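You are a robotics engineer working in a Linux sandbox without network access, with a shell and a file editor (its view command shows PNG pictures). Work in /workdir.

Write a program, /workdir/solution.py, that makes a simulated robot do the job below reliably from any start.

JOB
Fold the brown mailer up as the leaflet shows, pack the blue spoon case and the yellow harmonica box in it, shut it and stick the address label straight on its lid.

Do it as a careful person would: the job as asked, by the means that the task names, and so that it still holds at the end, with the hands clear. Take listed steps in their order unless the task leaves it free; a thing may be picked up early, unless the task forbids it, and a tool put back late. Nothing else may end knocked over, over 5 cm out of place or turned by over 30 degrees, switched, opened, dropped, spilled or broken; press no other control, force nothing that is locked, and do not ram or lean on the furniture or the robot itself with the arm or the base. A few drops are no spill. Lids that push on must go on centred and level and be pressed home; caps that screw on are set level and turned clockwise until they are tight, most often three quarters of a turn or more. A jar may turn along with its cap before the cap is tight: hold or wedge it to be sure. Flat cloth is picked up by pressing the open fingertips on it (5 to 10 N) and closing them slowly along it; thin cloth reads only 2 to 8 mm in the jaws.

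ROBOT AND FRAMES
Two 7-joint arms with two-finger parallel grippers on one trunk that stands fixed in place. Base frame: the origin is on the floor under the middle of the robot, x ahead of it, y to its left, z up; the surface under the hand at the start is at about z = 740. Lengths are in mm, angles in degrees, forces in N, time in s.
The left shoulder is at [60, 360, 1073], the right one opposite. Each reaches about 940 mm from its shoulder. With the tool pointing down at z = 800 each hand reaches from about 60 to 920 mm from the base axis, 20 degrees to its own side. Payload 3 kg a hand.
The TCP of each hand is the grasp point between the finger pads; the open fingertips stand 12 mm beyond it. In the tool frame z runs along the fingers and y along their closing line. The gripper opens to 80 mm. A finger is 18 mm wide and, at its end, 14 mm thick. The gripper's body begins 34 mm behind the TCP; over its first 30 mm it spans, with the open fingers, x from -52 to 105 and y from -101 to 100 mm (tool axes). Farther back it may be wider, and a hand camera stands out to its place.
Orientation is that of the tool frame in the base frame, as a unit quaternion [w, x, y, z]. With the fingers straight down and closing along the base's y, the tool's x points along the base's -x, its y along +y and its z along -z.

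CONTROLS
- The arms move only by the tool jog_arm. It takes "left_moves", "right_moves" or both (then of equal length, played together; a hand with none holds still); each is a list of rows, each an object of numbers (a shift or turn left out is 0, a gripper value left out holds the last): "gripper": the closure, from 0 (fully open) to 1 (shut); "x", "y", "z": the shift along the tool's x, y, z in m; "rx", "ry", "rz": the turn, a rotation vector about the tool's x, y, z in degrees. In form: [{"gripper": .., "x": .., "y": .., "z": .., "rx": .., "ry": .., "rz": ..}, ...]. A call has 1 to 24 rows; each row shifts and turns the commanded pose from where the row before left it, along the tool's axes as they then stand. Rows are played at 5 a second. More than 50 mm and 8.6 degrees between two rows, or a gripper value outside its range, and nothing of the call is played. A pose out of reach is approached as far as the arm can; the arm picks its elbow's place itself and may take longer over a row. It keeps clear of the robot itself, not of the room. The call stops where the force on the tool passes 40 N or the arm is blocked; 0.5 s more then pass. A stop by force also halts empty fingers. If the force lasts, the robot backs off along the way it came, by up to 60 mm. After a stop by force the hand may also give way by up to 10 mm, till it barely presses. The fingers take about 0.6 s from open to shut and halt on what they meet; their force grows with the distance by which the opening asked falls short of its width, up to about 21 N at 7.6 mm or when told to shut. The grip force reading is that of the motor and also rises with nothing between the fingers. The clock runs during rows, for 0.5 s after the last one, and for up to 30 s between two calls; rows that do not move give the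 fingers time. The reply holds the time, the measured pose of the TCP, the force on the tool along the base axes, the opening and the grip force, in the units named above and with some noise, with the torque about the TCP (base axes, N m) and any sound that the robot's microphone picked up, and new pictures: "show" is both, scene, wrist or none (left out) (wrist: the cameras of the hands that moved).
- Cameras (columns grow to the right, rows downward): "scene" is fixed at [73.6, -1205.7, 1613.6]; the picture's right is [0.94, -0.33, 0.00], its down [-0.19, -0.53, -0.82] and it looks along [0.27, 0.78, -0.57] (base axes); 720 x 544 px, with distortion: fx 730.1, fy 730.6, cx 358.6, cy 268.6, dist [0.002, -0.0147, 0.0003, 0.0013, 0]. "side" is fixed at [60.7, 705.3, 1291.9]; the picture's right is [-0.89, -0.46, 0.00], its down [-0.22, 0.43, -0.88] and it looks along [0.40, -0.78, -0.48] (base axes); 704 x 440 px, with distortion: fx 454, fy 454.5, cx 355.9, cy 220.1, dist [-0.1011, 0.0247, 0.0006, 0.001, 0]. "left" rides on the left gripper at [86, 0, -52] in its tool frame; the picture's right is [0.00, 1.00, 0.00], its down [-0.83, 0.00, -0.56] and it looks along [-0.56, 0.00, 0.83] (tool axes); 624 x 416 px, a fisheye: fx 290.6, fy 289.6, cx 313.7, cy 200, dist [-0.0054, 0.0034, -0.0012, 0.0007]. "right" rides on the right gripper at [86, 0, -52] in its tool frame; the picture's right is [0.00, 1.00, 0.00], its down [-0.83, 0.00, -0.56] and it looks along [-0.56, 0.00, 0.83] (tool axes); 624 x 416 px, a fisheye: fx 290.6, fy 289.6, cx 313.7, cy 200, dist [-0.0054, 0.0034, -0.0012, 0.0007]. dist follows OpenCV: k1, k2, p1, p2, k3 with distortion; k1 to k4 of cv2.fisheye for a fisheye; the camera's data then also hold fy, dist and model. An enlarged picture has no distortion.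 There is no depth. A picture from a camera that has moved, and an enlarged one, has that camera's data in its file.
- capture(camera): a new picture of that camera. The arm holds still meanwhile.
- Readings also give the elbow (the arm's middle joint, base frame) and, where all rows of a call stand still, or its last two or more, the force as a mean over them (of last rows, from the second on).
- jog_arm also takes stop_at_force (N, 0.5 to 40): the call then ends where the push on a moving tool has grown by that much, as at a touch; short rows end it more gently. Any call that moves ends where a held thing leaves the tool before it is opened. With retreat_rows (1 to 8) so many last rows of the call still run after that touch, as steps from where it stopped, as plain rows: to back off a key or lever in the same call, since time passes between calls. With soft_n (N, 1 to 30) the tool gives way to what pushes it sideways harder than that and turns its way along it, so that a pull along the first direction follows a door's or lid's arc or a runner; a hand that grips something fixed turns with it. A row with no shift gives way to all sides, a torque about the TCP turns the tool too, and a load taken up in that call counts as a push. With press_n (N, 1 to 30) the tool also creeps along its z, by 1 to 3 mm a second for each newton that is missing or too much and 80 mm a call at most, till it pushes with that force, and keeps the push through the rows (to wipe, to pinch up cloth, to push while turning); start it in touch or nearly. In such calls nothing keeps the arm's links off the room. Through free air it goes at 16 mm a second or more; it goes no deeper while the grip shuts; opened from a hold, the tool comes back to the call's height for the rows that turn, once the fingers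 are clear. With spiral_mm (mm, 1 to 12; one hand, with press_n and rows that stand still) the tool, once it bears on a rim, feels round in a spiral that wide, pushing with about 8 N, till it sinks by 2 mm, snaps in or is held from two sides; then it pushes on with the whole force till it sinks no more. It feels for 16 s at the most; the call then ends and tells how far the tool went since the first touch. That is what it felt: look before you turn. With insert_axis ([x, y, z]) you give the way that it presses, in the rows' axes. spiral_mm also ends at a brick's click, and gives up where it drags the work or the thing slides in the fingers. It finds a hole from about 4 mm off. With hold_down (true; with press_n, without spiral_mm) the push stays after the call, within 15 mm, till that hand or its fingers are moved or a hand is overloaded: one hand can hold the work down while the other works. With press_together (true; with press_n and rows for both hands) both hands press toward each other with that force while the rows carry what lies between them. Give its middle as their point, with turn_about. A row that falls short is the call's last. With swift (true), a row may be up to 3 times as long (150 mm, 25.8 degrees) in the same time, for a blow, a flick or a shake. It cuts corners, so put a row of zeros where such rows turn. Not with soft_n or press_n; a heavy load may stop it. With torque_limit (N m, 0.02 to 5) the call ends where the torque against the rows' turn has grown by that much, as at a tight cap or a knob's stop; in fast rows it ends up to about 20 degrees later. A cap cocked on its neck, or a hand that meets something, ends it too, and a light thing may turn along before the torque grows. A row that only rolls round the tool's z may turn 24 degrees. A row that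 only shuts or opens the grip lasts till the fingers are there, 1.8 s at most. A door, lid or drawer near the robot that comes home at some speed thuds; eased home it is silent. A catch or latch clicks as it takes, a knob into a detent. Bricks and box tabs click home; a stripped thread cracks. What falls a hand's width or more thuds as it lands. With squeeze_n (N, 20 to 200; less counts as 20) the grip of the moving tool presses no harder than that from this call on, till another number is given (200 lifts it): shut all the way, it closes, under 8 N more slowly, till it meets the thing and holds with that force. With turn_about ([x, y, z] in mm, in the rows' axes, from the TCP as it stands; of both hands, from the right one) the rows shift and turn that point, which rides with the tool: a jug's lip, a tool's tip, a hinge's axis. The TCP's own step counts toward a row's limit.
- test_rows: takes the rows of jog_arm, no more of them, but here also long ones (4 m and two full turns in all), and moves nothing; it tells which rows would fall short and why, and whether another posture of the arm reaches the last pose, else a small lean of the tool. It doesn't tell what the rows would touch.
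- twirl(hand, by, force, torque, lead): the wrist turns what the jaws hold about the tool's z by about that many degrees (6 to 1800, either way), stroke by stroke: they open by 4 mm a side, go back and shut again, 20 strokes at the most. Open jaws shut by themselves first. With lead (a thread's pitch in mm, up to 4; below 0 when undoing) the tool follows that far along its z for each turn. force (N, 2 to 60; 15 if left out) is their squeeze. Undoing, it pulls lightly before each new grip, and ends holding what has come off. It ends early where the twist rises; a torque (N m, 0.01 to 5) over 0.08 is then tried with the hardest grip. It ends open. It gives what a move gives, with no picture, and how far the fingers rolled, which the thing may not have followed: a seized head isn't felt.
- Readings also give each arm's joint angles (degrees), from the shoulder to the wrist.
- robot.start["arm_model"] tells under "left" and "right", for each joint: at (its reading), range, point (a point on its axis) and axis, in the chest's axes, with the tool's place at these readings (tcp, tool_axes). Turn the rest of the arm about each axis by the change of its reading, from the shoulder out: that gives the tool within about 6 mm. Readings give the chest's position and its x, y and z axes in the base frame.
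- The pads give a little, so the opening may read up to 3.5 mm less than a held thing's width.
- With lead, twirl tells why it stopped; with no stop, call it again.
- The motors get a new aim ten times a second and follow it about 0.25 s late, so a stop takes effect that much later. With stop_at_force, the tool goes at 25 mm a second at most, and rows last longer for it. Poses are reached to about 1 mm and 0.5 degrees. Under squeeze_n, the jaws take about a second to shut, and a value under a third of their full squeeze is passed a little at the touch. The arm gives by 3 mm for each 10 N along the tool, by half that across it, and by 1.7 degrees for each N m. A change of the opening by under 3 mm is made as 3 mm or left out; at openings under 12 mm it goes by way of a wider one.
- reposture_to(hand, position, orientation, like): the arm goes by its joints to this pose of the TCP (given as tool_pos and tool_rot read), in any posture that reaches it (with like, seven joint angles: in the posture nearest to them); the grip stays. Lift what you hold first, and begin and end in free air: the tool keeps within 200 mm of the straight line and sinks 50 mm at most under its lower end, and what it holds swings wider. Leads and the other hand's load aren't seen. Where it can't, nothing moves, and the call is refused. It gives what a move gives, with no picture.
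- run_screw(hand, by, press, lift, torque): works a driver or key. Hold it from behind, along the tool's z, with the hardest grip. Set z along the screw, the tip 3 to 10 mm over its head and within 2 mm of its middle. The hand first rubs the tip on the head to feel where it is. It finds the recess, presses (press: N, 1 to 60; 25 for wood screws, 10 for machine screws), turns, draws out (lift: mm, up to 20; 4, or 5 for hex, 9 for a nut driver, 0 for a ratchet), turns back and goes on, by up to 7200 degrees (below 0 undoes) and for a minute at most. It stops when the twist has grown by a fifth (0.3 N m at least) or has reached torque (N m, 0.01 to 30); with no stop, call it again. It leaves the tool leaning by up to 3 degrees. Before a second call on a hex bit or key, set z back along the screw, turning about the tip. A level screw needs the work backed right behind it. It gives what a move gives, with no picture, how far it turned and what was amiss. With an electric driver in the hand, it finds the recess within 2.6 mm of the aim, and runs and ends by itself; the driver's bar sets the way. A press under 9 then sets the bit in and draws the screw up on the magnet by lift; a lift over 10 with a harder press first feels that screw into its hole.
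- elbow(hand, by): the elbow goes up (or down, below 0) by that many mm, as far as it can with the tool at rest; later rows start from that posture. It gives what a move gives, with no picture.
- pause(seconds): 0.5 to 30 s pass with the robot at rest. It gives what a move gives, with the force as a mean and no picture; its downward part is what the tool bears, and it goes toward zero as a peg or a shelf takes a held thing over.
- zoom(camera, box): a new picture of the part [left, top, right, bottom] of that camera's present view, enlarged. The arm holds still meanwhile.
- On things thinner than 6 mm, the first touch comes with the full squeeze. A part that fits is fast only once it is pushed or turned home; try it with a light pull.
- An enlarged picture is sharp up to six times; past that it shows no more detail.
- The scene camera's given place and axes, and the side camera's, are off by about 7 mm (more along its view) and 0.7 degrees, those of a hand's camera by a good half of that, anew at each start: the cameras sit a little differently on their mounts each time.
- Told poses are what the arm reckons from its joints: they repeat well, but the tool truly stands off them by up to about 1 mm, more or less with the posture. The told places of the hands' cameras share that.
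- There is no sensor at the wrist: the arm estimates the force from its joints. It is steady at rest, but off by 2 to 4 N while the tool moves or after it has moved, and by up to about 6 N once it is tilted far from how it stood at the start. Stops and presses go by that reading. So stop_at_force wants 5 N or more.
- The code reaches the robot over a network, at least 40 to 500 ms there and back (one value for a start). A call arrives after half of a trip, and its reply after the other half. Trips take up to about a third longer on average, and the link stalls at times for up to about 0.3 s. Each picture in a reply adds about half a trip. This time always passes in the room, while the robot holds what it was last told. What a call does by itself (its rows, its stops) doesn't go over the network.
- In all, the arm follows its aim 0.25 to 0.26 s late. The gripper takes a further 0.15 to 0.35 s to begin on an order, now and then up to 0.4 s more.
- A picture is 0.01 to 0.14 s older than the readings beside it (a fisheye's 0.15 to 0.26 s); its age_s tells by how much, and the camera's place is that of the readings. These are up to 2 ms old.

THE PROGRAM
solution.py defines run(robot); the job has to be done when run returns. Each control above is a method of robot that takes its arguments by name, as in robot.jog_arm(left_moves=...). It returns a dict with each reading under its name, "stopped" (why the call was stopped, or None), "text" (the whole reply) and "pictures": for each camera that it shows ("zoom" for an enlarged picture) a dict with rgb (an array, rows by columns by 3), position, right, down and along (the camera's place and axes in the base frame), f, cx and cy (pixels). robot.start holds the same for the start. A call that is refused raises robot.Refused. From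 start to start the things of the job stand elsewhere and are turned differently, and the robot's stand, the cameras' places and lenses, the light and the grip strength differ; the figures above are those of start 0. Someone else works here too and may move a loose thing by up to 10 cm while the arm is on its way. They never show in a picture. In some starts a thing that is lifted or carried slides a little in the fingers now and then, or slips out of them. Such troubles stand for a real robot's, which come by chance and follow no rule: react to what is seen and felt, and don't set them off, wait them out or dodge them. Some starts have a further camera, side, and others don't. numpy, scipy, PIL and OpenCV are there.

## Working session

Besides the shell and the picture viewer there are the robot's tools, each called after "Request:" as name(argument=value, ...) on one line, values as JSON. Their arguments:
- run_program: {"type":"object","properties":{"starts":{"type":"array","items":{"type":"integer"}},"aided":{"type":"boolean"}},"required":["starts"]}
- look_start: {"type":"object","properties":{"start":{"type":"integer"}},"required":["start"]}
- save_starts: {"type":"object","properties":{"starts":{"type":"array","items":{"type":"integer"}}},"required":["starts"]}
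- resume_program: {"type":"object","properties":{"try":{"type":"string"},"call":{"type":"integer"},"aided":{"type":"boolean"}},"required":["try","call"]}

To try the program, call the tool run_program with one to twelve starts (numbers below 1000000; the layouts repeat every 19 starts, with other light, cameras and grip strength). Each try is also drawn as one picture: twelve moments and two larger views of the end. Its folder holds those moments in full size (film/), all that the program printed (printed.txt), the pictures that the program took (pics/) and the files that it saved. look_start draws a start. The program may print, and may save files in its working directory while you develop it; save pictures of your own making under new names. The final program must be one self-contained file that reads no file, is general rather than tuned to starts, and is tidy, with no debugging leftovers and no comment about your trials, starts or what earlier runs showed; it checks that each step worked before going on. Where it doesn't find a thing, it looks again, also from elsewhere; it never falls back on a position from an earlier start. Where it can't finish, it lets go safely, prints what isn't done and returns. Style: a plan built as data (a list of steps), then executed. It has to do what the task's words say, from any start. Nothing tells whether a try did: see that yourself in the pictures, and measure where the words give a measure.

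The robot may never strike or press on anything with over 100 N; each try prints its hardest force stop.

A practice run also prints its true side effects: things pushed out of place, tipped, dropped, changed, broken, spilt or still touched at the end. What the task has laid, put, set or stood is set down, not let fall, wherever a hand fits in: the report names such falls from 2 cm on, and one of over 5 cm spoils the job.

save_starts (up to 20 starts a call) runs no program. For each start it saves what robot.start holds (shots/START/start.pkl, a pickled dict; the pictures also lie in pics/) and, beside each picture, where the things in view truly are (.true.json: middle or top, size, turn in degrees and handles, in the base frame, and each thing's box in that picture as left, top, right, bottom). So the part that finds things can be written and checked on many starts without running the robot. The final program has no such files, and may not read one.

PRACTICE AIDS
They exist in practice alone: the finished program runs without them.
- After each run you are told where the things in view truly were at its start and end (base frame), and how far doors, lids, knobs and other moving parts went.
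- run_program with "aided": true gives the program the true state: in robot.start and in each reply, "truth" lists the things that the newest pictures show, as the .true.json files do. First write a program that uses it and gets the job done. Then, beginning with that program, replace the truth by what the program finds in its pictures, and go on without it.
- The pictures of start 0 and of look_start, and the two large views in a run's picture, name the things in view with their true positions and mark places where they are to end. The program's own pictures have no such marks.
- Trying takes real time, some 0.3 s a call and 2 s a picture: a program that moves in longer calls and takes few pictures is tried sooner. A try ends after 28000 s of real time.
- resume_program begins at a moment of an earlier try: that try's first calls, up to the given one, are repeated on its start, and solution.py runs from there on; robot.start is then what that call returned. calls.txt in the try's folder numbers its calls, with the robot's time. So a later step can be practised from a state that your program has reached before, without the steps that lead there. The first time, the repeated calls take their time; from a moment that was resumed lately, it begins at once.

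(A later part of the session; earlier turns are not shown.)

Request:
run_program(starts=[100,102,101,95], aided=true)

```text
start 100: the program ran to its end; ended at 454 s after 223 calls; force stops 0; side effects: none; picture: runs/115_start100/film.png
truly, at the start (base frame, mm): brown mailer middle [354.0, -90.0, 741.0], turned -118.0 degrees; blue spoon case middle [344.0, 321.0, 756.0], turned -156.0 degrees; brown mailer inside top [357.0, -92.0, 743.0], turned -118.0 degrees; yellow harmonica box middle [376.0, 239.0, 757.0], turned -163.0 degrees; address label middle [327.0, -431.0, 815.0], turned -115.0 degrees; brown mailer tuck flap middle [595.0, -220.0, 741.0], turned to -0.0 degrees (shut 90.0, open 0.0); brown mailer lid middle [517.0, -178.0, 741.0], turned to 0.0 degrees (shut 90.0, open 0.0); brown mailer right lid wing middle [465.0, -279.0, 741.0], turned to 0.0 degrees (shut 90.0, open 0.0); brown mailer left lid wing middle [573.0, -79.0, 741.0], turned to 0.0 degrees (shut 90.0, open 0.0); brown mailer back wall middle [436.0, -135.0, 741.0], turned to -0.0 degrees (shut 90.0, open 0.0); brown mailer right back ear middle [374.0, -247.0, 741.0], turned to 0.0 degrees (shut 90.0, open 0.0); brown mailer left inner wall middle [448.0, 84.0, 741.0], turned to 0.0 degrees (shut 90.0, open 0.0); sold tray middle [360.0, 280.0, 745.0], turned -159.0 degrees; label feeder middle [359.0, -447.0, 777.0], turned -115.0 degrees; brown mailer left wall top middle [433.0, 56.0, 741.0], turned to 0.0 degrees (shut 90.0, open 0.0); mailer leaflet middle [866.0, -44.0, 873.0], turned -91.0 degrees
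truly, at the end (base frame, mm): brown mailer middle [508.0, 48.0, 781.0], turned -95.0 degrees; blue spoon case middle [344.0, 321.0, 756.0], turned -156.0 degrees; brown mailer inside top [512.0, 48.0, 780.0], turned -95.0 degrees; yellow harmonica box middle [376.0, 239.0, 757.0], turned -163.0 degrees; address label middle [327.0, -431.0, 815.0], turned -115.0 degrees; brown mailer left front ear middle [507.0, 151.0, 827.0], turned to 85.6 degrees (shut 90.0, open 0.0); brown mailer front wall middle [476.0, 51.0, 845.0], turned to 88.5 degrees (shut 90.0, open 0.0); brown mailer right inner wall middle [516.0, -143.0, 812.0], turned to 1.3 degrees (shut 90.0, open 0.0); brown mailer right front ear middle [489.0, -51.0, 827.0], turned to 89.2 degrees (shut 90.0, open 0.0); brown mailer right wall top middle [509.0, -113.0, 801.0], turned to 1.2 degrees (shut 90.0, open 0.0); brown mailer right outer wall middle [504.0, -82.0, 791.0], turned to 23.6 degrees (shut 90.0, open 0.0); brown mailer left outer wall middle [523.0, 180.0, 785.0], turned to 9.7 degrees (shut 90.0, open 0.0); brown mailer left wall top middle [529.0, 212.0, 790.0], turned to 0.1 degrees (shut 90.0, open 0.0); brown mailer left inner wall middle [536.0, 243.0, 794.0], turned to -0.0 degrees (shut 90.0, open 0.0); brown mailer left back ear middle [589.0, 141.0, 775.0], turned to 90.0 degrees (shut 90.0, open 0.0); brown mailer right back ear middle [571.0, -58.0, 775.0], turned to 89.1 degrees (shut 90.0, open 0.0)
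truly, parts that move: brown mailer tuck flap turns from 90 (shut) to 0 (open) degrees: -0 at the start, -0 to -0 on the way, -0 at the end; brown mailer lid turns from 90 (shut) to 0 (open) degrees: 0 at the start, -0.9 to 8.3 on the way, -0.9 at the end; brown mailer right lid wing turns from 90 (shut) to 0 (open) degrees: 0 at the start, -1.5 to 0.6 on the way, -1.3 at the end; brown mailer left lid wing turns from 90 (shut) to 0 (open) degrees: 0 at the start, -1.5 to 0.2 on the way, -1.4 at the end; brown mailer back wall turns from 90 (shut) to 0 (open) degrees: -0 at the start, -0 to 106.9 on the way, 50.2 at the end; brown mailer right back ear turns from 90 (shut) to 0 (open) degrees: 0 at the start, 0 to 155.1 on the way, 89.1 at the end; brown mailer left inner wall turns from 90 (shut) to 0 (open) degrees: 0 at the start, 0 to 0 on the way, -0 at the end; brown mailer left wall top turns from 90 (shut) to 0 (open) degrees: 0 at the start, 0 to 0.1 on the way, 0.1 at the end
fold the right side: INJECTED raised
fold the right side: the mailer is not to be seen as it should lie
fold the right side: the mailer is not to be seen as it should lie
fold the right side: the mailer is not to be seen as it should lie
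Not done:

start 102: the program ran to its end; ended at 607 s after 341 calls; force stops 1, the hardest at 40 N; side effects: sold box front is still touched; sold box flap is still touched; picture: runs/115_start102/film.png
truly, at the start (base frame, mm): brown mailer middle [401.0, -54.0, 741.0], turned -136.0 degrees; blue spoon case middle [413.0, 251.0, 756.0], turned 121.0 degrees; brown mailer inside top [404.0, -56.0, 743.0], turned -136.0 degrees; yellow harmonica box middle [335.0, 210.0, 757.0], turned 114.0 degrees; address label middle [450.0, -449.0, 815.0], turned -122.0 degrees; brown mailer tuck flap middle [591.0, -250.0, 741.0], turned to -0.0 degrees (shut 90.0, open 0.0); label feeder middle [480.0, -468.0, 777.0], turned -122.0 degrees; brown mailer right lid wing middle [449.0, -267.0, 741.0], turned to 0.0 degrees (shut 90.0, open 0.0); brown mailer lid middle [530.0, -187.0, 741.0], turned to 0.0 degrees (shut 90.0, open 0.0); brown mailer left lid wing middle [613.0, -109.0, 741.0], turned to 0.0 degrees (shut 90.0, open 0.0); brown mailer back wall middle [466.0, -121.0, 741.0], turned to -0.0 degrees (shut 90.0, open 0.0); brown mailer left inner wall middle [543.0, 84.0, 741.0], turned to 0.0 degrees (shut 90.0, open 0.0); brown mailer right back ear middle [373.0, -209.0, 741.0], turned to 0.0 degrees (shut 90.0, open 0.0); brown mailer left wall top middle [520.0, 62.0, 741.0], turned to 0.0 degrees (shut 90.0, open 0.0); brown mailer left outer wall middle [496.0, 39.0, 741.0], turned to 0.0 degrees (shut 90.0, open 0.0); brown mailer left front ear middle [429.0, 102.0, 741.0], turned to -0.0 degrees (shut 90.0, open 0.0)
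truly, at the end (base frame, mm): brown mailer middle [472.0, -46.0, 742.0], turned -90.0 degrees; blue spoon case middle [413.0, 251.0, 756.0], turned 121.0 degrees; brown mailer inside top [476.0, -46.0, 743.0], turned -90.0 degrees; yellow harmonica box middle [335.0, 210.0, 757.0], turned 114.0 degrees; address label middle [450.0, -449.0, 815.0], turned -122.0 degrees; brown mailer right front ear middle [436.0, -146.0, 770.0], turned to 89.6 degrees (shut 90.0, open 0.0); brown mailer tuck flap middle [659.0, -46.0, 838.0], turned to 86.9 degrees (shut 90.0, open 0.0); brown mailer right inner wall middle [472.0, -142.0, 772.0], turned to 91.5 degrees (shut 90.0, open 0.0); brown mailer right wall top middle [472.0, -146.0, 801.0], turned to 87.8 degrees (shut 90.0, open 0.0); brown mailer right outer wall middle [472.0, -149.0, 771.0], turned to 89.5 degrees (shut 90.0, open 0.0); brown mailer front wall middle [408.0, -46.0, 771.0], turned to 90.3 degrees (shut 90.0, open 0.0); brown mailer lid middle [598.0, -46.0, 806.0], turned to -84.7 degrees (shut 90.0, open 0.0); brown mailer left lid wing middle [600.0, 68.0, 806.0], turned to -1.2 degrees (shut 90.0, open 0.0); brown mailer right back ear middle [507.0, -146.0, 770.0], turned to 89.6 degrees (shut 90.0, open 0.0); brown mailer back wall middle [536.0, -46.0, 771.0], turned to 89.8 degrees (shut 90.0, open 0.0); brown mailer left back ear middle [507.0, 54.0, 770.0], turned to 89.6 degrees (shut 90.0, open 0.0)
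truly, parts that move: brown mailer tuck flap turns from 90 (shut) to 0 (open) degrees: -0 at the start, -0 to 113.5 on the way, 86.9 at the end; brown mailer right lid wing turns from 90 (shut) to 0 (open) degrees: 0 at the start, -1.5 to 0.6 on the way, -1.2 at the end; brown mailer lid turns from 90 (shut) to 0 (open) degrees: 0 at the start, -110.3 to 8.1 on the way, -84.7 at the end; brown mailer left lid wing turns from 90 (shut) to 0 (open) degrees: 0 at the start, -1.4 to 0.2 on the way, -1.2 at the end; brown mailer back wall turns from 90 (shut) to 0 (open) degrees: -0 at the start, -0 to 107.5 on the way, 89.8 at the end; brown mailer left inner wall turns from 90 (shut) to 0 (open) degrees: 0 at the start, 0 to 110.5 on the way, 96.1 at the end; brown mailer right back ear turns from 90 (shut) to 0 (open) degrees: 0 at the start, 0 to 154 on the way, 89.6 at the end; brown mailer left wall top turns from 90 (shut) to 0 (open) degrees: 0 at the start, -0.3 to 99.4 on the way, 83.2 at the end
turn in the left ears: stopped in row 7 (left hand): the force on the tool passed its limit at 40 N (the readi
fold the left side: the left wall is not in the jaws
fold the left side: the mailer has slipped in the jaws
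The mailer is folded, packed, shut and labelled.

start 101: the program ran to its end; ended at 455 s after 217 calls; force stops 0; side effects: none; picture: runs/115_start101/film.png
truly, at the start (base frame, mm): brown mailer middle [393.0, -62.0, 741.0], turned -81.0 degrees; blue spoon case middle [615.0, 371.0, 756.0], turned 49.0 degrees; brown mailer inside top [397.0, -61.0, 743.0], turned -81.0 degrees; yellow harmonica box middle [552.0, 432.0, 757.0], turned 42.0 degrees; address label middle [463.0, -417.0, 815.0], turned -91.0 degrees; brown mailer right lid wing middle [596.0, -143.0, 741.0], turned to 0.0 degrees (shut 90.0, open 0.0); brown mailer right back ear middle [505.0, -174.0, 741.0], turned to 0.0 degrees (shut 90.0, open 0.0); sold tray middle [584.0, 402.0, 745.0], turned 46.0 degrees; label feeder middle [499.0, -418.0, 777.0], turned -91.0 degrees; brown mailer left lid wing middle [559.0, 81.0, 741.0], turned to 0.0 degrees (shut 90.0, open 0.0); brown mailer right inner wall middle [425.0, -257.0, 741.0], turned to 0.0 degrees (shut 90.0, open 0.0); brown mailer right wall top middle [420.0, -226.0, 741.0], turned to 0.0 degrees (shut 90.0, open 0.0); brown mailer left back ear middle [463.0, 80.0, 741.0], turned to 0.0 degrees (shut 90.0, open 0.0); brown mailer right outer wall middle [415.0, -193.0, 741.0], turned to 0.0 degrees (shut 90.0, open 0.0); brown mailer lid middle [576.0, -31.0, 741.0], turned to 0.0 degrees (shut 90.0, open 0.0); brown mailer tuck flap middle [663.0, -17.0, 741.0], turned to -0.0 degrees (shut 90.0, open 0.0)
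truly, at the end (base frame, mm): brown mailer middle [496.0, 56.0, 785.0], turned -95.0 degrees; blue spoon case middle [615.0, 371.0, 756.0], turned 49.0 degrees; brown mailer inside top [500.0, 55.0, 784.0], turned -95.0 degrees; yellow harmonica box middle [552.0, 432.0, 757.0], turned 42.0 degrees; address label middle [463.0, -417.0, 815.0], turned -91.0 degrees; brown mailer left front ear middle [498.0, 164.0, 835.0], turned to 73.5 degrees (shut 90.0, open 0.0); brown mailer front wall middle [467.0, 58.0, 852.0], turned to 84.7 degrees (shut 90.0, open 0.0); brown mailer right inner wall middle [506.0, -135.0, 815.0], turned to 1.4 degrees (shut 90.0, open 0.0); brown mailer right front ear middle [480.0, -44.0, 834.0], turned to 88.0 degrees (shut 90.0, open 0.0); brown mailer right wall top middle [499.0, -105.0, 804.0], turned to 1.3 degrees (shut 90.0, open 0.0); brown mailer left outer wall middle [511.0, 188.0, 789.0], turned to 9.6 degrees (shut 90.0, open 0.0); brown mailer right outer wall middle [492.0, -75.0, 794.0], turned to 24.2 degrees (shut 90.0, open 0.0); brown mailer left wall top middle [518.0, 219.0, 793.0], turned to 0.3 degrees (shut 90.0, open 0.0); brown mailer left inner wall middle [525.0, 251.0, 797.0], turned to 0.0 degrees (shut 90.0, open 0.0); brown mailer left back ear middle [575.0, 150.0, 773.0], turned to 88.7 degrees (shut 90.0, open 0.0); brown mailer right back ear middle [557.0, -50.0, 773.0], turned to 89.4 degrees (shut 90.0, open 0.0)
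truly, parts that move: brown mailer right lid wing turns from 90 (shut) to 0 (open) degrees: 0 at the start, -1.5 to 0.6 on the way, -1.4 at the end; brown mailer right back ear turns from 90 (shut) to 0 (open) degrees: 0 at the start, 0 to 155.6 on the way, 89.4 at the end; brown mailer left lid wing turns from 90 (shut) to 0 (open) degrees: 0 at the start, -1.5 to 0.5 on the way, -1.4 at the end; brown mailer right inner wall turns from 90 (shut) to 0 (open) degrees: 0 at the start, 0 to 6.6 on the way, 1.4 at the end; brown mailer right wall top turns from 90 (shut) to 0 (open) degrees: 0 at the start, 0 to 7.6 on the way, 1.3 at the end; brown mailer left back ear turns from 90 (shut) to 0 (open) degrees: 0 at the start, 0 to 154 on the way, 88.7 at the end; brown mailer right outer wall turns from 90 (shut) to 0 (open) degrees: 0 at the start, 0 to 54 on the way, 24.2 at the end; brown mailer lid turns from 90 (shut) to 0 (open) degrees: 0 at the start, -0.9 to 8.2 on the way, -0.9 at the end
fold the right side: INJECTED raised
fold the right side: the mailer is not to be seen as it should lie
fold the right side: the mailer is not to be seen as it should lie
fold the right side: the mailer is not to be seen as it should lie
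Not done:

start 95: the program ran to its end; ended at 479 s after 239 calls; force stops 0; side effects: none; picture: runs/115_start95/film.png
truly, at the start (base frame, mm): brown mailer middle [456.0, -197.0, 741.0], turned -41.0 degrees; blue spoon case middle [379.0, 305.0, 756.0], turned -179.0 degrees; brown mailer inside top [458.0, -194.0, 743.0], turned -41.0 degrees; yellow harmonica box middle [376.0, 217.0, 757.0], turned 174.0 degrees; address label middle [412.0, -521.0, 815.0], turned -59.0 degrees; brown mailer right front ear middle [492.0, -351.0, 741.0], turned to -0.0 degrees (shut 90.0, open 0.0); brown mailer front wall middle [394.0, -268.0, 741.0], turned to 0.0 degrees (shut 90.0, open 0.0); label feeder middle [442.0, -503.0, 777.0], turned -59.0 degrees; brown mailer tuck flap middle [636.0, 9.0, 741.0], turned to -0.0 degrees (shut 90.0, open 0.0); brown mailer right outer wall middle [556.0, -285.0, 741.0], turned to 0.0 degrees (shut 90.0, open 0.0); brown mailer left lid wing middle [493.0, 18.0, 741.0], turned to 0.0 degrees (shut 90.0, open 0.0); brown mailer right wall top middle [581.0, -307.0, 741.0], turned to 0.0 degrees (shut 90.0, open 0.0); brown mailer right inner wall middle [605.0, -328.0, 741.0], turned to 0.0 degrees (shut 90.0, open 0.0); brown mailer lid middle [578.0, -58.0, 741.0], turned to 0.0 degrees (shut 90.0, open 0.0); brown mailer left front ear middle [298.0, -182.0, 741.0], turned to -0.0 degrees (shut 90.0, open 0.0); brown mailer right back ear middle [613.0, -213.0, 741.0], turned to 0.0 degrees (shut 90.0, open 0.0)
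truly, at the end (base frame, mm): brown mailer middle [540.0, 172.0, 741.0], turned -87.0 degrees; blue spoon case middle [379.0, 305.0, 756.0], turned -179.0 degrees; brown mailer inside top [544.0, 172.0, 743.0], turned -87.0 degrees; yellow harmonica box middle [376.0, 217.0, 757.0], turned 174.0 degrees; address label middle [412.0, -521.0, 815.0], turned -59.0 degrees; brown mailer tuck flap middle [744.0, 182.0, 898.0], turned to -0.0 degrees (shut 90.0, open 0.0); brown mailer lid middle [685.0, 179.0, 832.0], turned to -0.5 degrees (shut 90.0, open 0.0); brown mailer right lid wing middle [692.0, 66.0, 833.0], turned to -1.3 degrees (shut 90.0, open 0.0); brown mailer right back ear middle [607.0, 74.0, 782.0], turned to 88.1 degrees (shut 90.0, open 0.0); brown mailer front wall middle [472.0, 169.0, 770.0], turned to 81.1 degrees (shut 90.0, open 0.0); brown mailer right front ear middle [504.0, 61.0, 774.0], turned to 71.8 degrees (shut 90.0, open 0.0); brown mailer left lid wing middle [680.0, 293.0, 833.0], turned to -1.4 degrees (shut 90.0, open 0.0); brown mailer right inner wall middle [550.0, -17.0, 782.0], turned to 1.2 degrees (shut 90.0, open 0.0); brown mailer back wall middle [624.0, 176.0, 764.0], turned to 48.6 degrees (shut 90.0, open 0.0); brown mailer left back ear middle [596.0, 276.0, 782.0], turned to 88.7 degrees (shut 90.0, open 0.0); brown mailer left front ear middle [495.0, 270.0, 774.0], turned to 89.3 degrees (shut 90.0, open 0.0)
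truly, parts that move: brown mailer right front ear turns from 90 (shut) to 0 (open) degrees: -0 at the start, -68.8 to 155.5 on the way, 71.8 at the end; brown mailer front wall turns from 90 (shut) to 0 (open) degrees: 0 at the start, 0 to 158.1 on the way, 81.1 at the end; brown mailer tuck flap turns from 90 (shut) to 0 (open) degrees: -0 at the start, -0 to -0 on the way, -0 at the end; brown mailer right outer wall turns from 90 (shut) to 0 (open) degrees: 0 at the start, 0 to 57.7 on the way, 24.5 at the end; brown mailer left lid wing turns from 90 (shut) to 0 (open) degrees: 0 at the start, -1.5 to 0.6 on the way, -1.4 at the end; brown mailer right wall top turns from 90 (shut) to 0 (open) degrees: 0 at the start, 0 to 6.9 on the way, 1.2 at the end; brown mailer right inner wall turns from 90 (shut) to 0 (open) degrees: 0 at the start, 0 to 5.9 on the way, 1.2 at the end; brown mailer lid turns from 90 (shut) to 0 (open) degrees: 0 at the start, -1.2 to 8.1 on the way, -0.5 at the end
fold the right side: the right wall is not in the jaws
fold the right side: the mailer is not to be seen as it should lie
fold the right side: the mailer is not to be seen as it should lie
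fold the right side: the mailer is not to be seen as it should lie
Not done:
```

```bash
cd /workdir; ls; wc -l v2/*.py dev/final_106.py; ls runs | tail -20
```

```text
b.sh
dev
ed.py
mk.py
pics
rect_leaf.py
runs
shots
solution.py
src
start0
summ.py
v2
v2_089
v2_093
v2_096
v2_106
   129 v2/a_head.py
   160 v2/b_arms.py
   288 v2/c_sight.py
   170 v2/d_job.py
   410 v2/e_fold.py
   157 v2/f_pack.py
   191 v2/g_close.py
    66 v2/h_plan.py
    86 v2/z_dev.py
  1488 dev/final_106.py
  3145 total
106_start95
106_start96
106_start97
106_start98
106_start99
107_start100
107_start101
107_start102
107_start95
108_start101
109_start101
110_start102
111_start100
112_start100
113_start100
114_start100
115_start100
115_start101
115_start102
115_start95
```

```bash
cd /workdir; cat v2/a_head.py v2/b_arms.py
```

```text
"""Fold the mailer, pack the spoon case and the harmonica box, shut it and label it.

Lengths are in mm, angles in degrees. Places on the mailer are given in its own frame: u along
its length (to the right as seen from its front), v toward its lid, z above the table. Moves are
written for the right side; `side` -1 mirrors them for the left hand.
"""
import copy
import itertools
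import math
import re
from collections import namedtuple
from contextlib import suppress

import cv2
import numpy as np
from scipy.optimize import least_squares
from scipy.spatial.transform import Rotation

LEFT, RIGHT = -1, 1
NAME = {LEFT: "left", RIGHT: "right"}
UP = np.array([0.0, 0.0, 1.0])
TABLE = 740.0       # height of the table top
TIP = 12.0          # the fingertips stand this far beyond the TCP
TCP = (0, 0, 0)
BOARD = 2.8         # thickness of the card
HINGE = 60.4        # height of the lid's crease on the folded box
RIM = 61.8          # height of its walls
TRAY = 5.0          # height of the tray's floor
FEEDER = 75.0       # height of the label on its feeder
GENTLY = 0.6        # mm a row at which a fingertip meets something rigid without a knock
SQUARE = -90.0      # the turn at which the mailer's front faces the robot
POSTURE = [-3, 0, 30, 138, 0, 46, -65]      # joint angles with the elbow swung a little outward

Pose = namedtuple("Pose", "p R width")


class Trouble(Exception):
    """A step did not do what it should."""


def require(condition, complaint):
    if not condition:
        raise Trouble(complaint)


# ---------------------------------------------------------------- geometry

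def sin(deg):
    return np.sin(np.radians(deg))


def cos(deg):
    return np.cos(np.radians(deg))


def turn(x=0.0, y=0.0, z=0.0):
    """Rotation matrix of a rotation vector."""
    return cv2.Rodrigues(np.radians([x, y, z]))[0]


def turn_of(R):
    return Rotation.from_matrix(R).as_rotvec(degrees=True)


def wrap(deg, period=360.0):
    return (deg + period / 2) % period - period / 2


def span(first, last, step):
    return np.linspace(first, last, max(1, math.ceil(abs(last - first) / step - 1e-9)) + 1)


def arc(centre, radius, angle, sign=1):
    return centre[0] + sign * radius * cos(angle), centre[1] + radius * sin(angle)


def attitude(camera, lean=(0.0, 0.0)):
    """Fingers down, the hand's camera toward the azimuth `camera`, the wrist leant along `lean`."""
    return turn(-lean[1], lean[0]) @ turn(z=camera) @ np.diag([1.0, -1.0, -1.0])


class Frame:
    """A place and a turn on the table."""

    def __init__(self, x, y, yaw, z=0.0):
        self.origin = np.array([x, y, TABLE + z])
        self.R = turn(z=yaw)

    @property
    def yaw(self):
        return math.degrees(math.atan2(self.R[1, 0], self.R[0, 0]))

    def world(self, point):
        return self.origin + np.asarray(point, float) @ self.R.T

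    def local(self, point):
        return (point - self.origin) @ self.R

    def at(self, u, v, z=0.0, yaw=0.0):
        other = copy.copy(self)
        other.origin, other.R = self.world((u, v, z)), self.R @ turn(z=yaw)
        return other

    def toward(self, other, part):
        return self.at(*self.local(other.origin) * part, wrap(other.yaw - self.yaw) * part)

    def near(self, other, mm, deg):
        return np.linalg.norm(self.origin - other.origin) <= mm and abs(wrap(self.yaw - other.yaw)) <= deg

    def tipped(self, about, u=0.0, v=0.0):
        """This frame turned round its point `about` by so many degrees about u and v."""
        other = copy.copy(self)
        other.R = self.R @ turn(u, v)
        other.origin = self.world(about) - other.R @ np.asarray(about, float)
        return other

    def tool(self, side, point, camera, lean=(0, 0), width=None, contact=(0, 0, TIP)):
        """The tool pose that puts the tool's point `contact` at `point`."""
        R = attitude(camera, lean)
        p = np.asarray(point, float) - R @ contact
        if side == LEFT:
            p, R = p * [-1, 1, 1], np.diag([-1, 1, 1]) @ R @ np.diag([1, -1, 1])
        return Pose(self.world(p), self.R @ R, width)

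    def carry(self, pose, other):
        """Where a pose goes when this frame goes to the other."""
        return Pose(other.world(self.local(pose.p)), other.R @ self.R.T @ pose.R, pose.width)


# ---------------------------------------------------------------- arms

class Arms:
    """Turns lists of tool poses into jog rows, and keeps where each hand aims and what it holds."""

    def __init__(self, robot):
        self.robot = robot
        self.state = robot.start
        self.aim = {side: self.pose(side) for side in NAME}
        self.holds = dict.fromkeys(NAME)
        self.clicks = 0         # heard since the last side was locked

    def pose(self, side):
        w, x, y, z = self.state[NAME[side] + "_tool_rot"]
        return Pose(np.array(self.state[NAME[side] + "_tool_pos"], float),
                    Rotation.from_quat([x, y, z, w]).as_matrix(), self.state[NAME[side] + "_width"])

    def force(self, side):
        return np.array(self.state[NAME[side] + "_contact_force"], float)

    def call(self, control, **arguments):
        try:
            reply = getattr(self.robot, control)(**arguments)
        except self.robot.Refused as refusal:
            raise Trouble(f"{control} was refused: {refusal}") from refusal
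        if "left_tool_pos" in reply:
            self.state = reply
        self.clicks += len(re.findall(r"\bclick", "".join(re.findall(r"heard:.*", reply["text"]))))
        return reply

    def wait(self, seconds):
        self.call("pause", seconds=seconds)

    def joints(self, side):
        return np.array(self.state[NAME[side] + "_joint angles"], float)

    def raise_elbow(self, side):
        """The elbow wanders as the hand turns; this brings it back over the arm."""
        if not 0 < self.joints(side)[2] < 50:
            self.call("elbow", hand=NAME[side], by=200)

    def untwist(self, side, goal):
        """At a pose high in free air, take the posture that keeps the forearm clear of the other one."""
        x, y, z, w = Rotation.from_matrix(goal.R).as_quat()
        for _ in range(3 if np.any(np.abs(self.joints(side) - POSTURE)[[2, 4]] > (8, 60)) else 0):
            with suppress(Trouble):     # the arm does not always find a way at once
                self.call("reposture_to", hand=NAME[side], position=goal.p.tolist(), orientation=[w, x, y, z],
                          like=POSTURE)
                self.settle([side])
                return

    def settle(self, sides):
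        """After a stop the hands aim where they stand."""
        self.aim.update({side: self.pose(side)._replace(width=None) for side in sides})

    def go(self, side, *poses, **options):
        self.move({side: poses}, **options)

    def grip(self, side, width):
        self.go(side, self.aim[side]._replace(width=width))

    def shifted(self, side, shift, width=None):
        return Pose(self.aim[side].p + shift, self.aim[side].R, width)

    def move(self, paths, step=45.0, **limits):
        """Play the paths ({side: [Pose]}) together, at most `step` mm a row."""
        stops, halts = self.stops(paths, step), 0
        while count := max(map(len, stops.values())):
            size = math.ceil(count / math.ceil(count / 24))
            rows = {NAME[side] + "_moves": [self.row(side, stop) for stop in way[:size]] for side, way in stops.items()}
            reply = self.call("jog_arm", **rows, **limits)
            why = reply["stopped"]
            miss = max(np.linalg.norm(self.pose(side).p - self.aim[side].p) for side in paths)
            if why or miss > 20 or "out of reach" in reply["text"]:
                self.settle(paths)
                halts += 1
                slip = re.search(r"in row (\d+) \((\w+) hand\): the held thing left", reply["text"])
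                if slip and halts < 5 and not self.holds[LEFT if slip.group(2) == "left" else RIGHT]:
                    stops = self.stops({side: way[min(int(slip.group(1)), size) - 1:] for side, way in stops.items()}, step)
                    continue        # card slid off a pad that only pushed it
                require(not why and miss <= 20, why or "an arm fell short of its pose")
            stops = {side: way[size:] for side, way in stops.items()}

    def stops(self, paths, step):
        stops, last = {side: [] for side in paths}, dict(self.aim)
        for i in range(max(map(len, paths.values()))):
            goals = {side: path[min(i, len(path) - 1)] for side, path in paths.items()}
            turns = {side: turn_of(last[side].R.T @ goal.R) for side, goal in goals.items()}
            rows = max(max(np.linalg.norm(goal.p - last[side].p) / step, np.linalg.norm(turns[side]) / 8.0)
                       for side, goal in goals.items())
            rows = max(1, math.ceil(rows - 1e-6))
            for side, goal in goals.items():
                p, R, _ = last[side]
                stops[side] += [Pose(p + (goal.p - p) * k / rows, R @ turn(*turns[side] * k / rows), goal.width)
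                                for k in range(1, rows + 1)]
            last.update(goals)
        return stops

    def row(self, side, goal):
        at = self.aim[side]
        numbers = np.r_[at.R.T @ (goal.p - at.p) / 1000, turn_of(at.R.T @ goal.R)]
        row = dict(zip(("x", "y", "z", "rx", "ry", "rz"), map(float, numbers)))
        if goal.width is not None:
            row["gripper"] = float(np.clip(1 - goal.width / 80, 0, 1))
        self.aim[side] = goal
        return row

    @staticmethod
    def swing(side, start, goal):
        """A straight path on which the wrist rolls the way that its last joint allows."""
        def split(R):
            axis = np.cross(-UP, R[:, 2])
            size = np.linalg.norm(axis)
            tilt = axis / (size + 1e-12) * math.degrees(math.atan2(size, -R[2, 2]))
            x = turn(*-tilt) @ R[:, 0]
            roll = side * math.degrees(math.atan2(-x[1], -x[0]))
            return np.r_[tilt, 180 + side * (wrap(roll - 80) + 80)]

        a, b = split(start.R), split(goal.R)
        return [Pose(start.p + (goal.p - start.p) * part, turn(*mix[:3]) @ attitude(mix[3]), goal.width)
                for part in span(0, 1, 1 / 6)[1:] for mix in [a + (b - a) * part]]

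    def travel(self, goals, height, **options):
        """Up to the height over the table, across, and down to the goals ({side: Pose})."""
        def aloft(pose):
            return pose._replace(p=np.r_[pose.p[:2], max(pose.p[2], TABLE + height)])

        tops = {side: aloft(self.shifted(side, 0)) for side in goals}
        self.move({side: [tops[side], *self.swing(side, tops[side], aloft(goal)), goal]
                   for side, goal in goals.items()}, **options)
        for side in goals:
            self.raise_elbow(side)

    def rise(self, goals):
        """Go up to poses high in free air ({side: Pose}), and end there in a good posture."""
        try:
            self.travel(goals, 150)
        except Trouble:
            require(all(self.pose(side).p[2] > TABLE + 130 for side in goals), "a hand cannot rise")
        for side, goal in goals.items():
            self.untwist(side, goal)
        if any(abs(self.pose(side).width - goal.width) > 5 for side, goal in goals.items()):
            self.move({side: [goal] for side, goal in goals.items()})

    def press(self, poses, newtons):
        """Bring the tools down on what lies at the poses ({side: Pose}) till each bears so many newtons."""
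        def sunk(depths):
            return {side: [pose._replace(p=pose.p - UP * depths[side])] for side, pose in poses.items()}

        self.move(sunk(dict.fromkeys(poses, -4)), step=8)
        idle = {side: self.force(side)[2] for side in poses}
        depths = dict.fromkeys(poses, 1.0)
        for _ in range(3):
            self.move(sunk(depths), step=GENTLY)
            lack = {side: newtons - self.force(side)[2] + idle[side] for side in poses}
            if max(map(abs, lack.values())) < 1.5:
                break
            depths = {side: depths[side] + lack[side] / 3.3 for side in poses}
```

```bash
cd /workdir; cat v2/d_job.py v2/h_plan.py
```

```text
# ---------------------------------------------------------------- what the robot knows

def watching(frame, side, height=230):
    """From here the hand's camera overlooks the frame."""
    x, y, _ = frame.world((0, 20, 0))
    return Frame(max(x, 440), y, SQUARE).tool(side, (140, 0, height), 0, width=80)


class Job(Arms):
    """The arms, with what has been seen."""

    def __init__(self, robot):
        super().__init__(robot)
        self.trims = {side: np.zeros(6) for side in NAME}
        self.box = None         # the mailer's frame
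        self.bends = {}         # its creases
        self.locked = set()     # the sides whose tabs have clicked home
        self.clear = None       # bare table, over GRID
        self.seen = {}          # where the other things were last seen
        self.face = None        # the label's print
        self.views = []

    def photograph(self, *sides):
        self.wait(0.5)
        self.views = [View(self.call("capture", camera=NAME[side])["pictures"][NAME[side]], side, self.trims)
                      for side in sides]
        return self.views

    def look(self, *sides, loose=None):
        """Find the mailer anew with these hands, and measure the bends named in `loose`: each is given
        with its spread, or with several angles at which it may stand."""
        sides = sides or [side for side in NAME if not self.holds[side]]
        loose = loose or {}
        spreads = {key: 8 if np.ndim(value) else value for key, value in loose.items()}
        doubts = {key: value for key, value in loose.items() if np.ndim(value)}
        guesses = [{**self.bends, **dict(zip(doubts, angles))} for angles in zip(*doubts.values())]
        for height in (230, 330):
            self.rise({side: watching(self.box, side, height) for side in sides})
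            views = self.photograph(*sides)
            fits = [fit(views, MAILER, self.box, bends, spreads) for bends in guesses or [self.bends]]
            if max(map(self.merit, fits)) < 0.45:
                start = nearby(views[0], MAILER, self.box, max(fits, key=self.merit).bends)
                fits += [fit(views, MAILER, start, bends, spreads) for bends in guesses or [self.bends]]
            found = max(fits, key=lambda one: self.merit(one, fits))
            #@ self.fitted(found)
            if self.merit(found) > 0.22:
                self.box, self.bends = found.frame, found.bends
                return
        raise Trouble("the mailer is not to be seen as it should lie")

    def merit(self, found, rivals=()):
        """How much of a fit's silhouette lies on edges, less a toll for bare table seen inside it
        and for card seen where only its rivals reach."""
        toll = area = 0
        for view in self.views:
            covers = [view.cover(MAILER.loops(one.frame, one.bends, view.eye)) for one in (found, *rivals)]
            own, union = covers[0], np.max(covers, 0)
            seen = view.surfaces(union)
            toll += 3 * own[seen < 0].sum() + 2 * (union - own)[seen > 0].sum()
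            area += own.sum()
        return found.support["all"] - toll / (area + 1)

    def outline(self, view, bends=()):
        return view.cover(MAILER.loops(self.box, {**self.bends, **dict(bends)}, view.eye))

    def shows(self, bends, instead):
        """Whether the last pictures show the mailer with these bends rather than with the others."""
        votes = area = 0
        for view in self.views:
            a, b = self.outline(view, bends), self.outline(view, instead)
            votes += ((a - b) * view.surfaces(np.maximum(a, b))).sum()
            area += np.abs(a - b).sum()
        #@ print(f'      shows {list(bends)[0]} {votes / (area + 1):.2f} of {area:.0f}')
        return votes > -0.1 * area

    def site(self, patches, x, y):
        """The square place nearest to x, y where the patches (u0, u1, v0, v1) fall on bare table."""
        kernel = stencil([np.array(oblong(*patch)) @ turn(z=SQUARE)[:2, :2].T for patch in patches], 400)
        blocked = cv2.filter2D(np.float32(~self.clear), -1, np.float32(kernel))
        stretch = np.maximum(np.linalg.norm(GRID - (60, 360), axis=-1) - 650, 0)       # of the left arm
        cost = 4 * blocked + np.linalg.norm((GRID - (x, y)) * (2.5, 1), axis=-1) + 3 * stretch
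        cost[GRID[..., 0] > 560] = np.inf
        #@ print('      site', GRID.reshape(-1, 2)[cost.argmin()], 'blocked', round(blocked.flat[cost.argmin()]))
        return Frame(*GRID.reshape(-1, 2)[cost.argmin()], SQUARE)

    def route(self, goal):
        """Frames on a way to the goal along which the mailer sweeps as little as may be but bare table."""
        points = self.box.local(np.concatenate(MAILER.loops(self.box, self.bends, 2000 * UP)))
        low = points[points[:, 2] < 40]
        blocked = cv2.dilate(np.uint8(~self.clear), np.ones((7, 7), np.uint8))

        def way(via):
            return [a.toward(b, part) for a, b in ((self.box, via), (via, goal)) for part in span(0, 1, 0.2)[1:]]

        def cost(via):
            cells = (np.concatenate([frame.world(low) for frame in way(via)])[:, :2] - GRID[0, 0]) / CELL
            swept = np.ravel_multi_index(np.round(cells).astype(int).T[::-1], blocked.shape, mode="clip")
            legs = np.linalg.norm([via.origin - self.box.origin, via.origin - goal.origin], axis=1)
            return blocked.flat[np.unique(swept)].sum() + 0.25 * np.hypot(legs, 10).sum()

        shifts = span(-75, 75, 25)
        via = min((self.box.toward(goal, part).at(u, v) for part in (0.5, 0.2, 0.8) for u in shifts for v in shifts),
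                  key=cost)
        #@ print('      via', self.box.origin[:2], round(self.box.yaw), via.origin[:2], goal.origin[:2], 'cost %.0f instead of %.0f' % (cost(via), cost(self.box.toward(goal, .5))))
        return way(via)


def detect(views, shape, z, period, allowed=True):
    """The frame of a thing that lies flat on the plane z, or None."""
    fits = [fit([view], shape, start, reaches=(8, 5, 3, 3))
            for start, view in candidates(views, shape, z, period, allowed)[:4]]
    found = max(fits, key=lambda f: f.support["all"])
    #@ print(f'      {shape.name} at', found.frame.origin, 'supports', *['%.2f' % f.support['all'] for f in fits])
    return found.frame if found.support["all"] > 0.5 else None


def find(job, shape, side, z, above):
    """Look at a thing from the pose `above` it till it is seen twice in the same place.
    Where it is missing, look over the table from high up."""
    lookouts = [Frame(x, -side * y, SQUARE).tool(side, (0, 0, 340), camera, width=80)
                for x, y, camera in ((480, 330, -90), (520, 120, -90), (520, 200, 180), (480, 480, -90), (500, -60, 0))]
    for _ in range(10):
        place, job.seen[shape.name] = job.seen[shape.name], None
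        require(place or lookouts, f"{shape.name} was not found")
        job.travel({side: above(place) if place else lookouts.pop(0)}, z + 130)
        found = job.seen[shape.name] = detect(job.photograph(side), shape, z, 180, REACH[side])
        #@ job.spotted(shape, found)
        if found and place and np.linalg.norm(found.origin - place.origin) < 25:
            return found
    raise Trouble(f"{shape.name} does not lie still")


def upright(label):
    """The label lies on its feeder with its top away from the robot."""
    return label.at(0, 0, 0, wrap(label.yaw - SQUARE, 180) + SQUARE - label.yaw)


def survey(job):
    """Find the blank, trim the hand cameras on it, and map the bare table and the other things."""
    views = []
    for x, y in ((480, -40), (420, -140), (560, 40)):
        over = Frame(x, y, SQUARE)
        job.travel({side: over.tool(side, (200, 0, 370), -90, (0, 15), 80) for side in NAME}, 250)
        views += job.photograph(*NAME)
        job.box = detect(job.views, MAILER, 0, 360)
        if job.box:
            break
    require(job.box, "the flat mailer was not found")
    x, y, _ = job.box.world((0, 40, 0))
    over = Frame(np.clip(x, 440, 560), np.clip(y, -140, 40), SQUARE)
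    for camera, height in ((65, 250), (0, 290)):
        job.travel({side: over.tool(side, (170, 0, height), camera, width=80) for side in NAME}, 250)
        views += job.photograph(*NAME)
    found = fit(views, MAILER, job.box, trim=True)
    #@ job.fitted(found); print('      trims', job.trims[LEFT], job.trims[RIGHT])
    require(found.support["all"] > 0.5, "the views of the blank disagree")
    job.box, job.bends = found.frame, found.bends

    bare = sum(np.float32(plan_view(view, view.surfaces(job.outline(view)), 0) < -0.5) for view in views) > 0
    blank = footprint(MAILER.loops(job.box, {}, UP * 2000))
    clear = cv2.morphologyEx(np.uint8(blank | bare), cv2.MORPH_CLOSE, np.ones((5, 5), np.uint8))
    job.clear = cv2.morphologyEx(clear, cv2.MORPH_OPEN, np.ones((21, 21), np.uint8)) > 0
    for shape, z, side in ((SPOON_CASE, TRAY, LEFT), (HARMONICA_BOX, TRAY, LEFT), (LABEL, FEEDER, RIGHT)):
        job.seen[shape.name] = detect(views, shape, z, 180, ~job.clear & REACH[side])
        #@ job.spotted(shape, job.seen[shape.name])
    if job.seen[LABEL.name]:        # its dark feeder is easily taken for table
        job.clear &= ~footprint([upright(job.seen[LABEL.name]).world([(u, v, 0) for u, v in oblong(-62, 62, -26, 97)])])
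    #@ job.save_map()


# ---------------------------------------------------------------- the plan

# A step that fails is tried again, after a fresh look at the mailer and at the creases named in `loose`.
Step = namedtuple("Step", "name action arguments loose tries", defaults=((), None, 4))

PLAN = [
    Step("survey the table", survey),
    Step("lay the blank square", lay_square, tries=5),
    Step("raise the front wall", raise_front, (), {"front": (0, 16, 50, 88)}),
    Step("crease the back wall", crease_back, (), SEESAW),
    Step("raise the back wall", raise_back, (), SEESAW),
    Step("turn in the right ears", fold_ears, (RIGHT,), HANGING_LID),
    Step("turn in the left ears", fold_ears, (LEFT,), HANGING_LID),
    Step("fold the right side", fold_first_side, (), {**any_side(RIGHT), "back": (50, 50, 52, 55, 85)}),
    Step("fold the left side", fold_second_side, (), any_side(LEFT)),
    Step("lay the lid back", lay_lid_back, (), ANY_OPEN_LID),
    Step("fold the right wing", fold_wing, (RIGHT,), ANY_OPEN_LID),
    Step("fold the left wing", fold_wing, (LEFT,), ANY_OPEN_LID),
    Step("pack the spoon case", pack, (SPOON_CASE, 9), OPEN_LID),
    Step("push it to the back", push_back, (SPOON_CASE, 41), OPEN_LID),
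    Step("pack the harmonica box", pack, (HARMONICA_BOX, -17), OPEN_LID),
    Step("crease the tuck flap", crease_tuck, (), ANY_LID),
    Step("shut the lid", shut, (), ANY_LID),
    Step("lay the label on the lid", lay_label),
    Step("press it on", press_label, tries=2),
]


def let_go(job, keep=()):
    """Open what is shut on anything not named in `keep`, and draw both hands back, or else straight up."""
    job.settle(NAME)
    for side in NAME:
        for way in (-job.aim[side].R[:, 2], UP):
            try:
                if job.holds[side] not in keep:
                    if job.holds[side] != "rim":
                        job.grip(side, min(job.pose(side).width + 20, 80))
                    job.holds[side] = None
                if job.pose(side).p[2] < TABLE + 220:
                    job.go(side, job.shifted(side, 70 * way), job.shifted(side, 70 * way + (0, -50 * side, 30)), step=10)
                break
            except Trouble as trouble:
                print(f"the {NAME[side]} hand could not draw back: {trouble}")
                job.settle([side])
    job.settle(NAME)


def run(robot):
    job = Job(robot)
    for number, step in enumerate(PLAN):
        #@ if job.begin(number, step): continue
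        for attempt in range(step.tries):
            try:
                if attempt and job.box:
                    job.look(loose=step.loose)
                step.action(job, *step.arguments)
                break
            except (Trouble, ValueError, cv2.error) as trouble:
                print(f"{step.name}: {trouble}")
                #@ job.failed()
                let_go(job, keep=["label"] if attempt + 1 < step.tries else [])
        else:
            print("Not done:", "; ".join(rest.name for rest in PLAN[number:]))
            return
    #@ job.begin(len(PLAN), None)
    print("The mailer is folded, packed, shut and labelled.")
```

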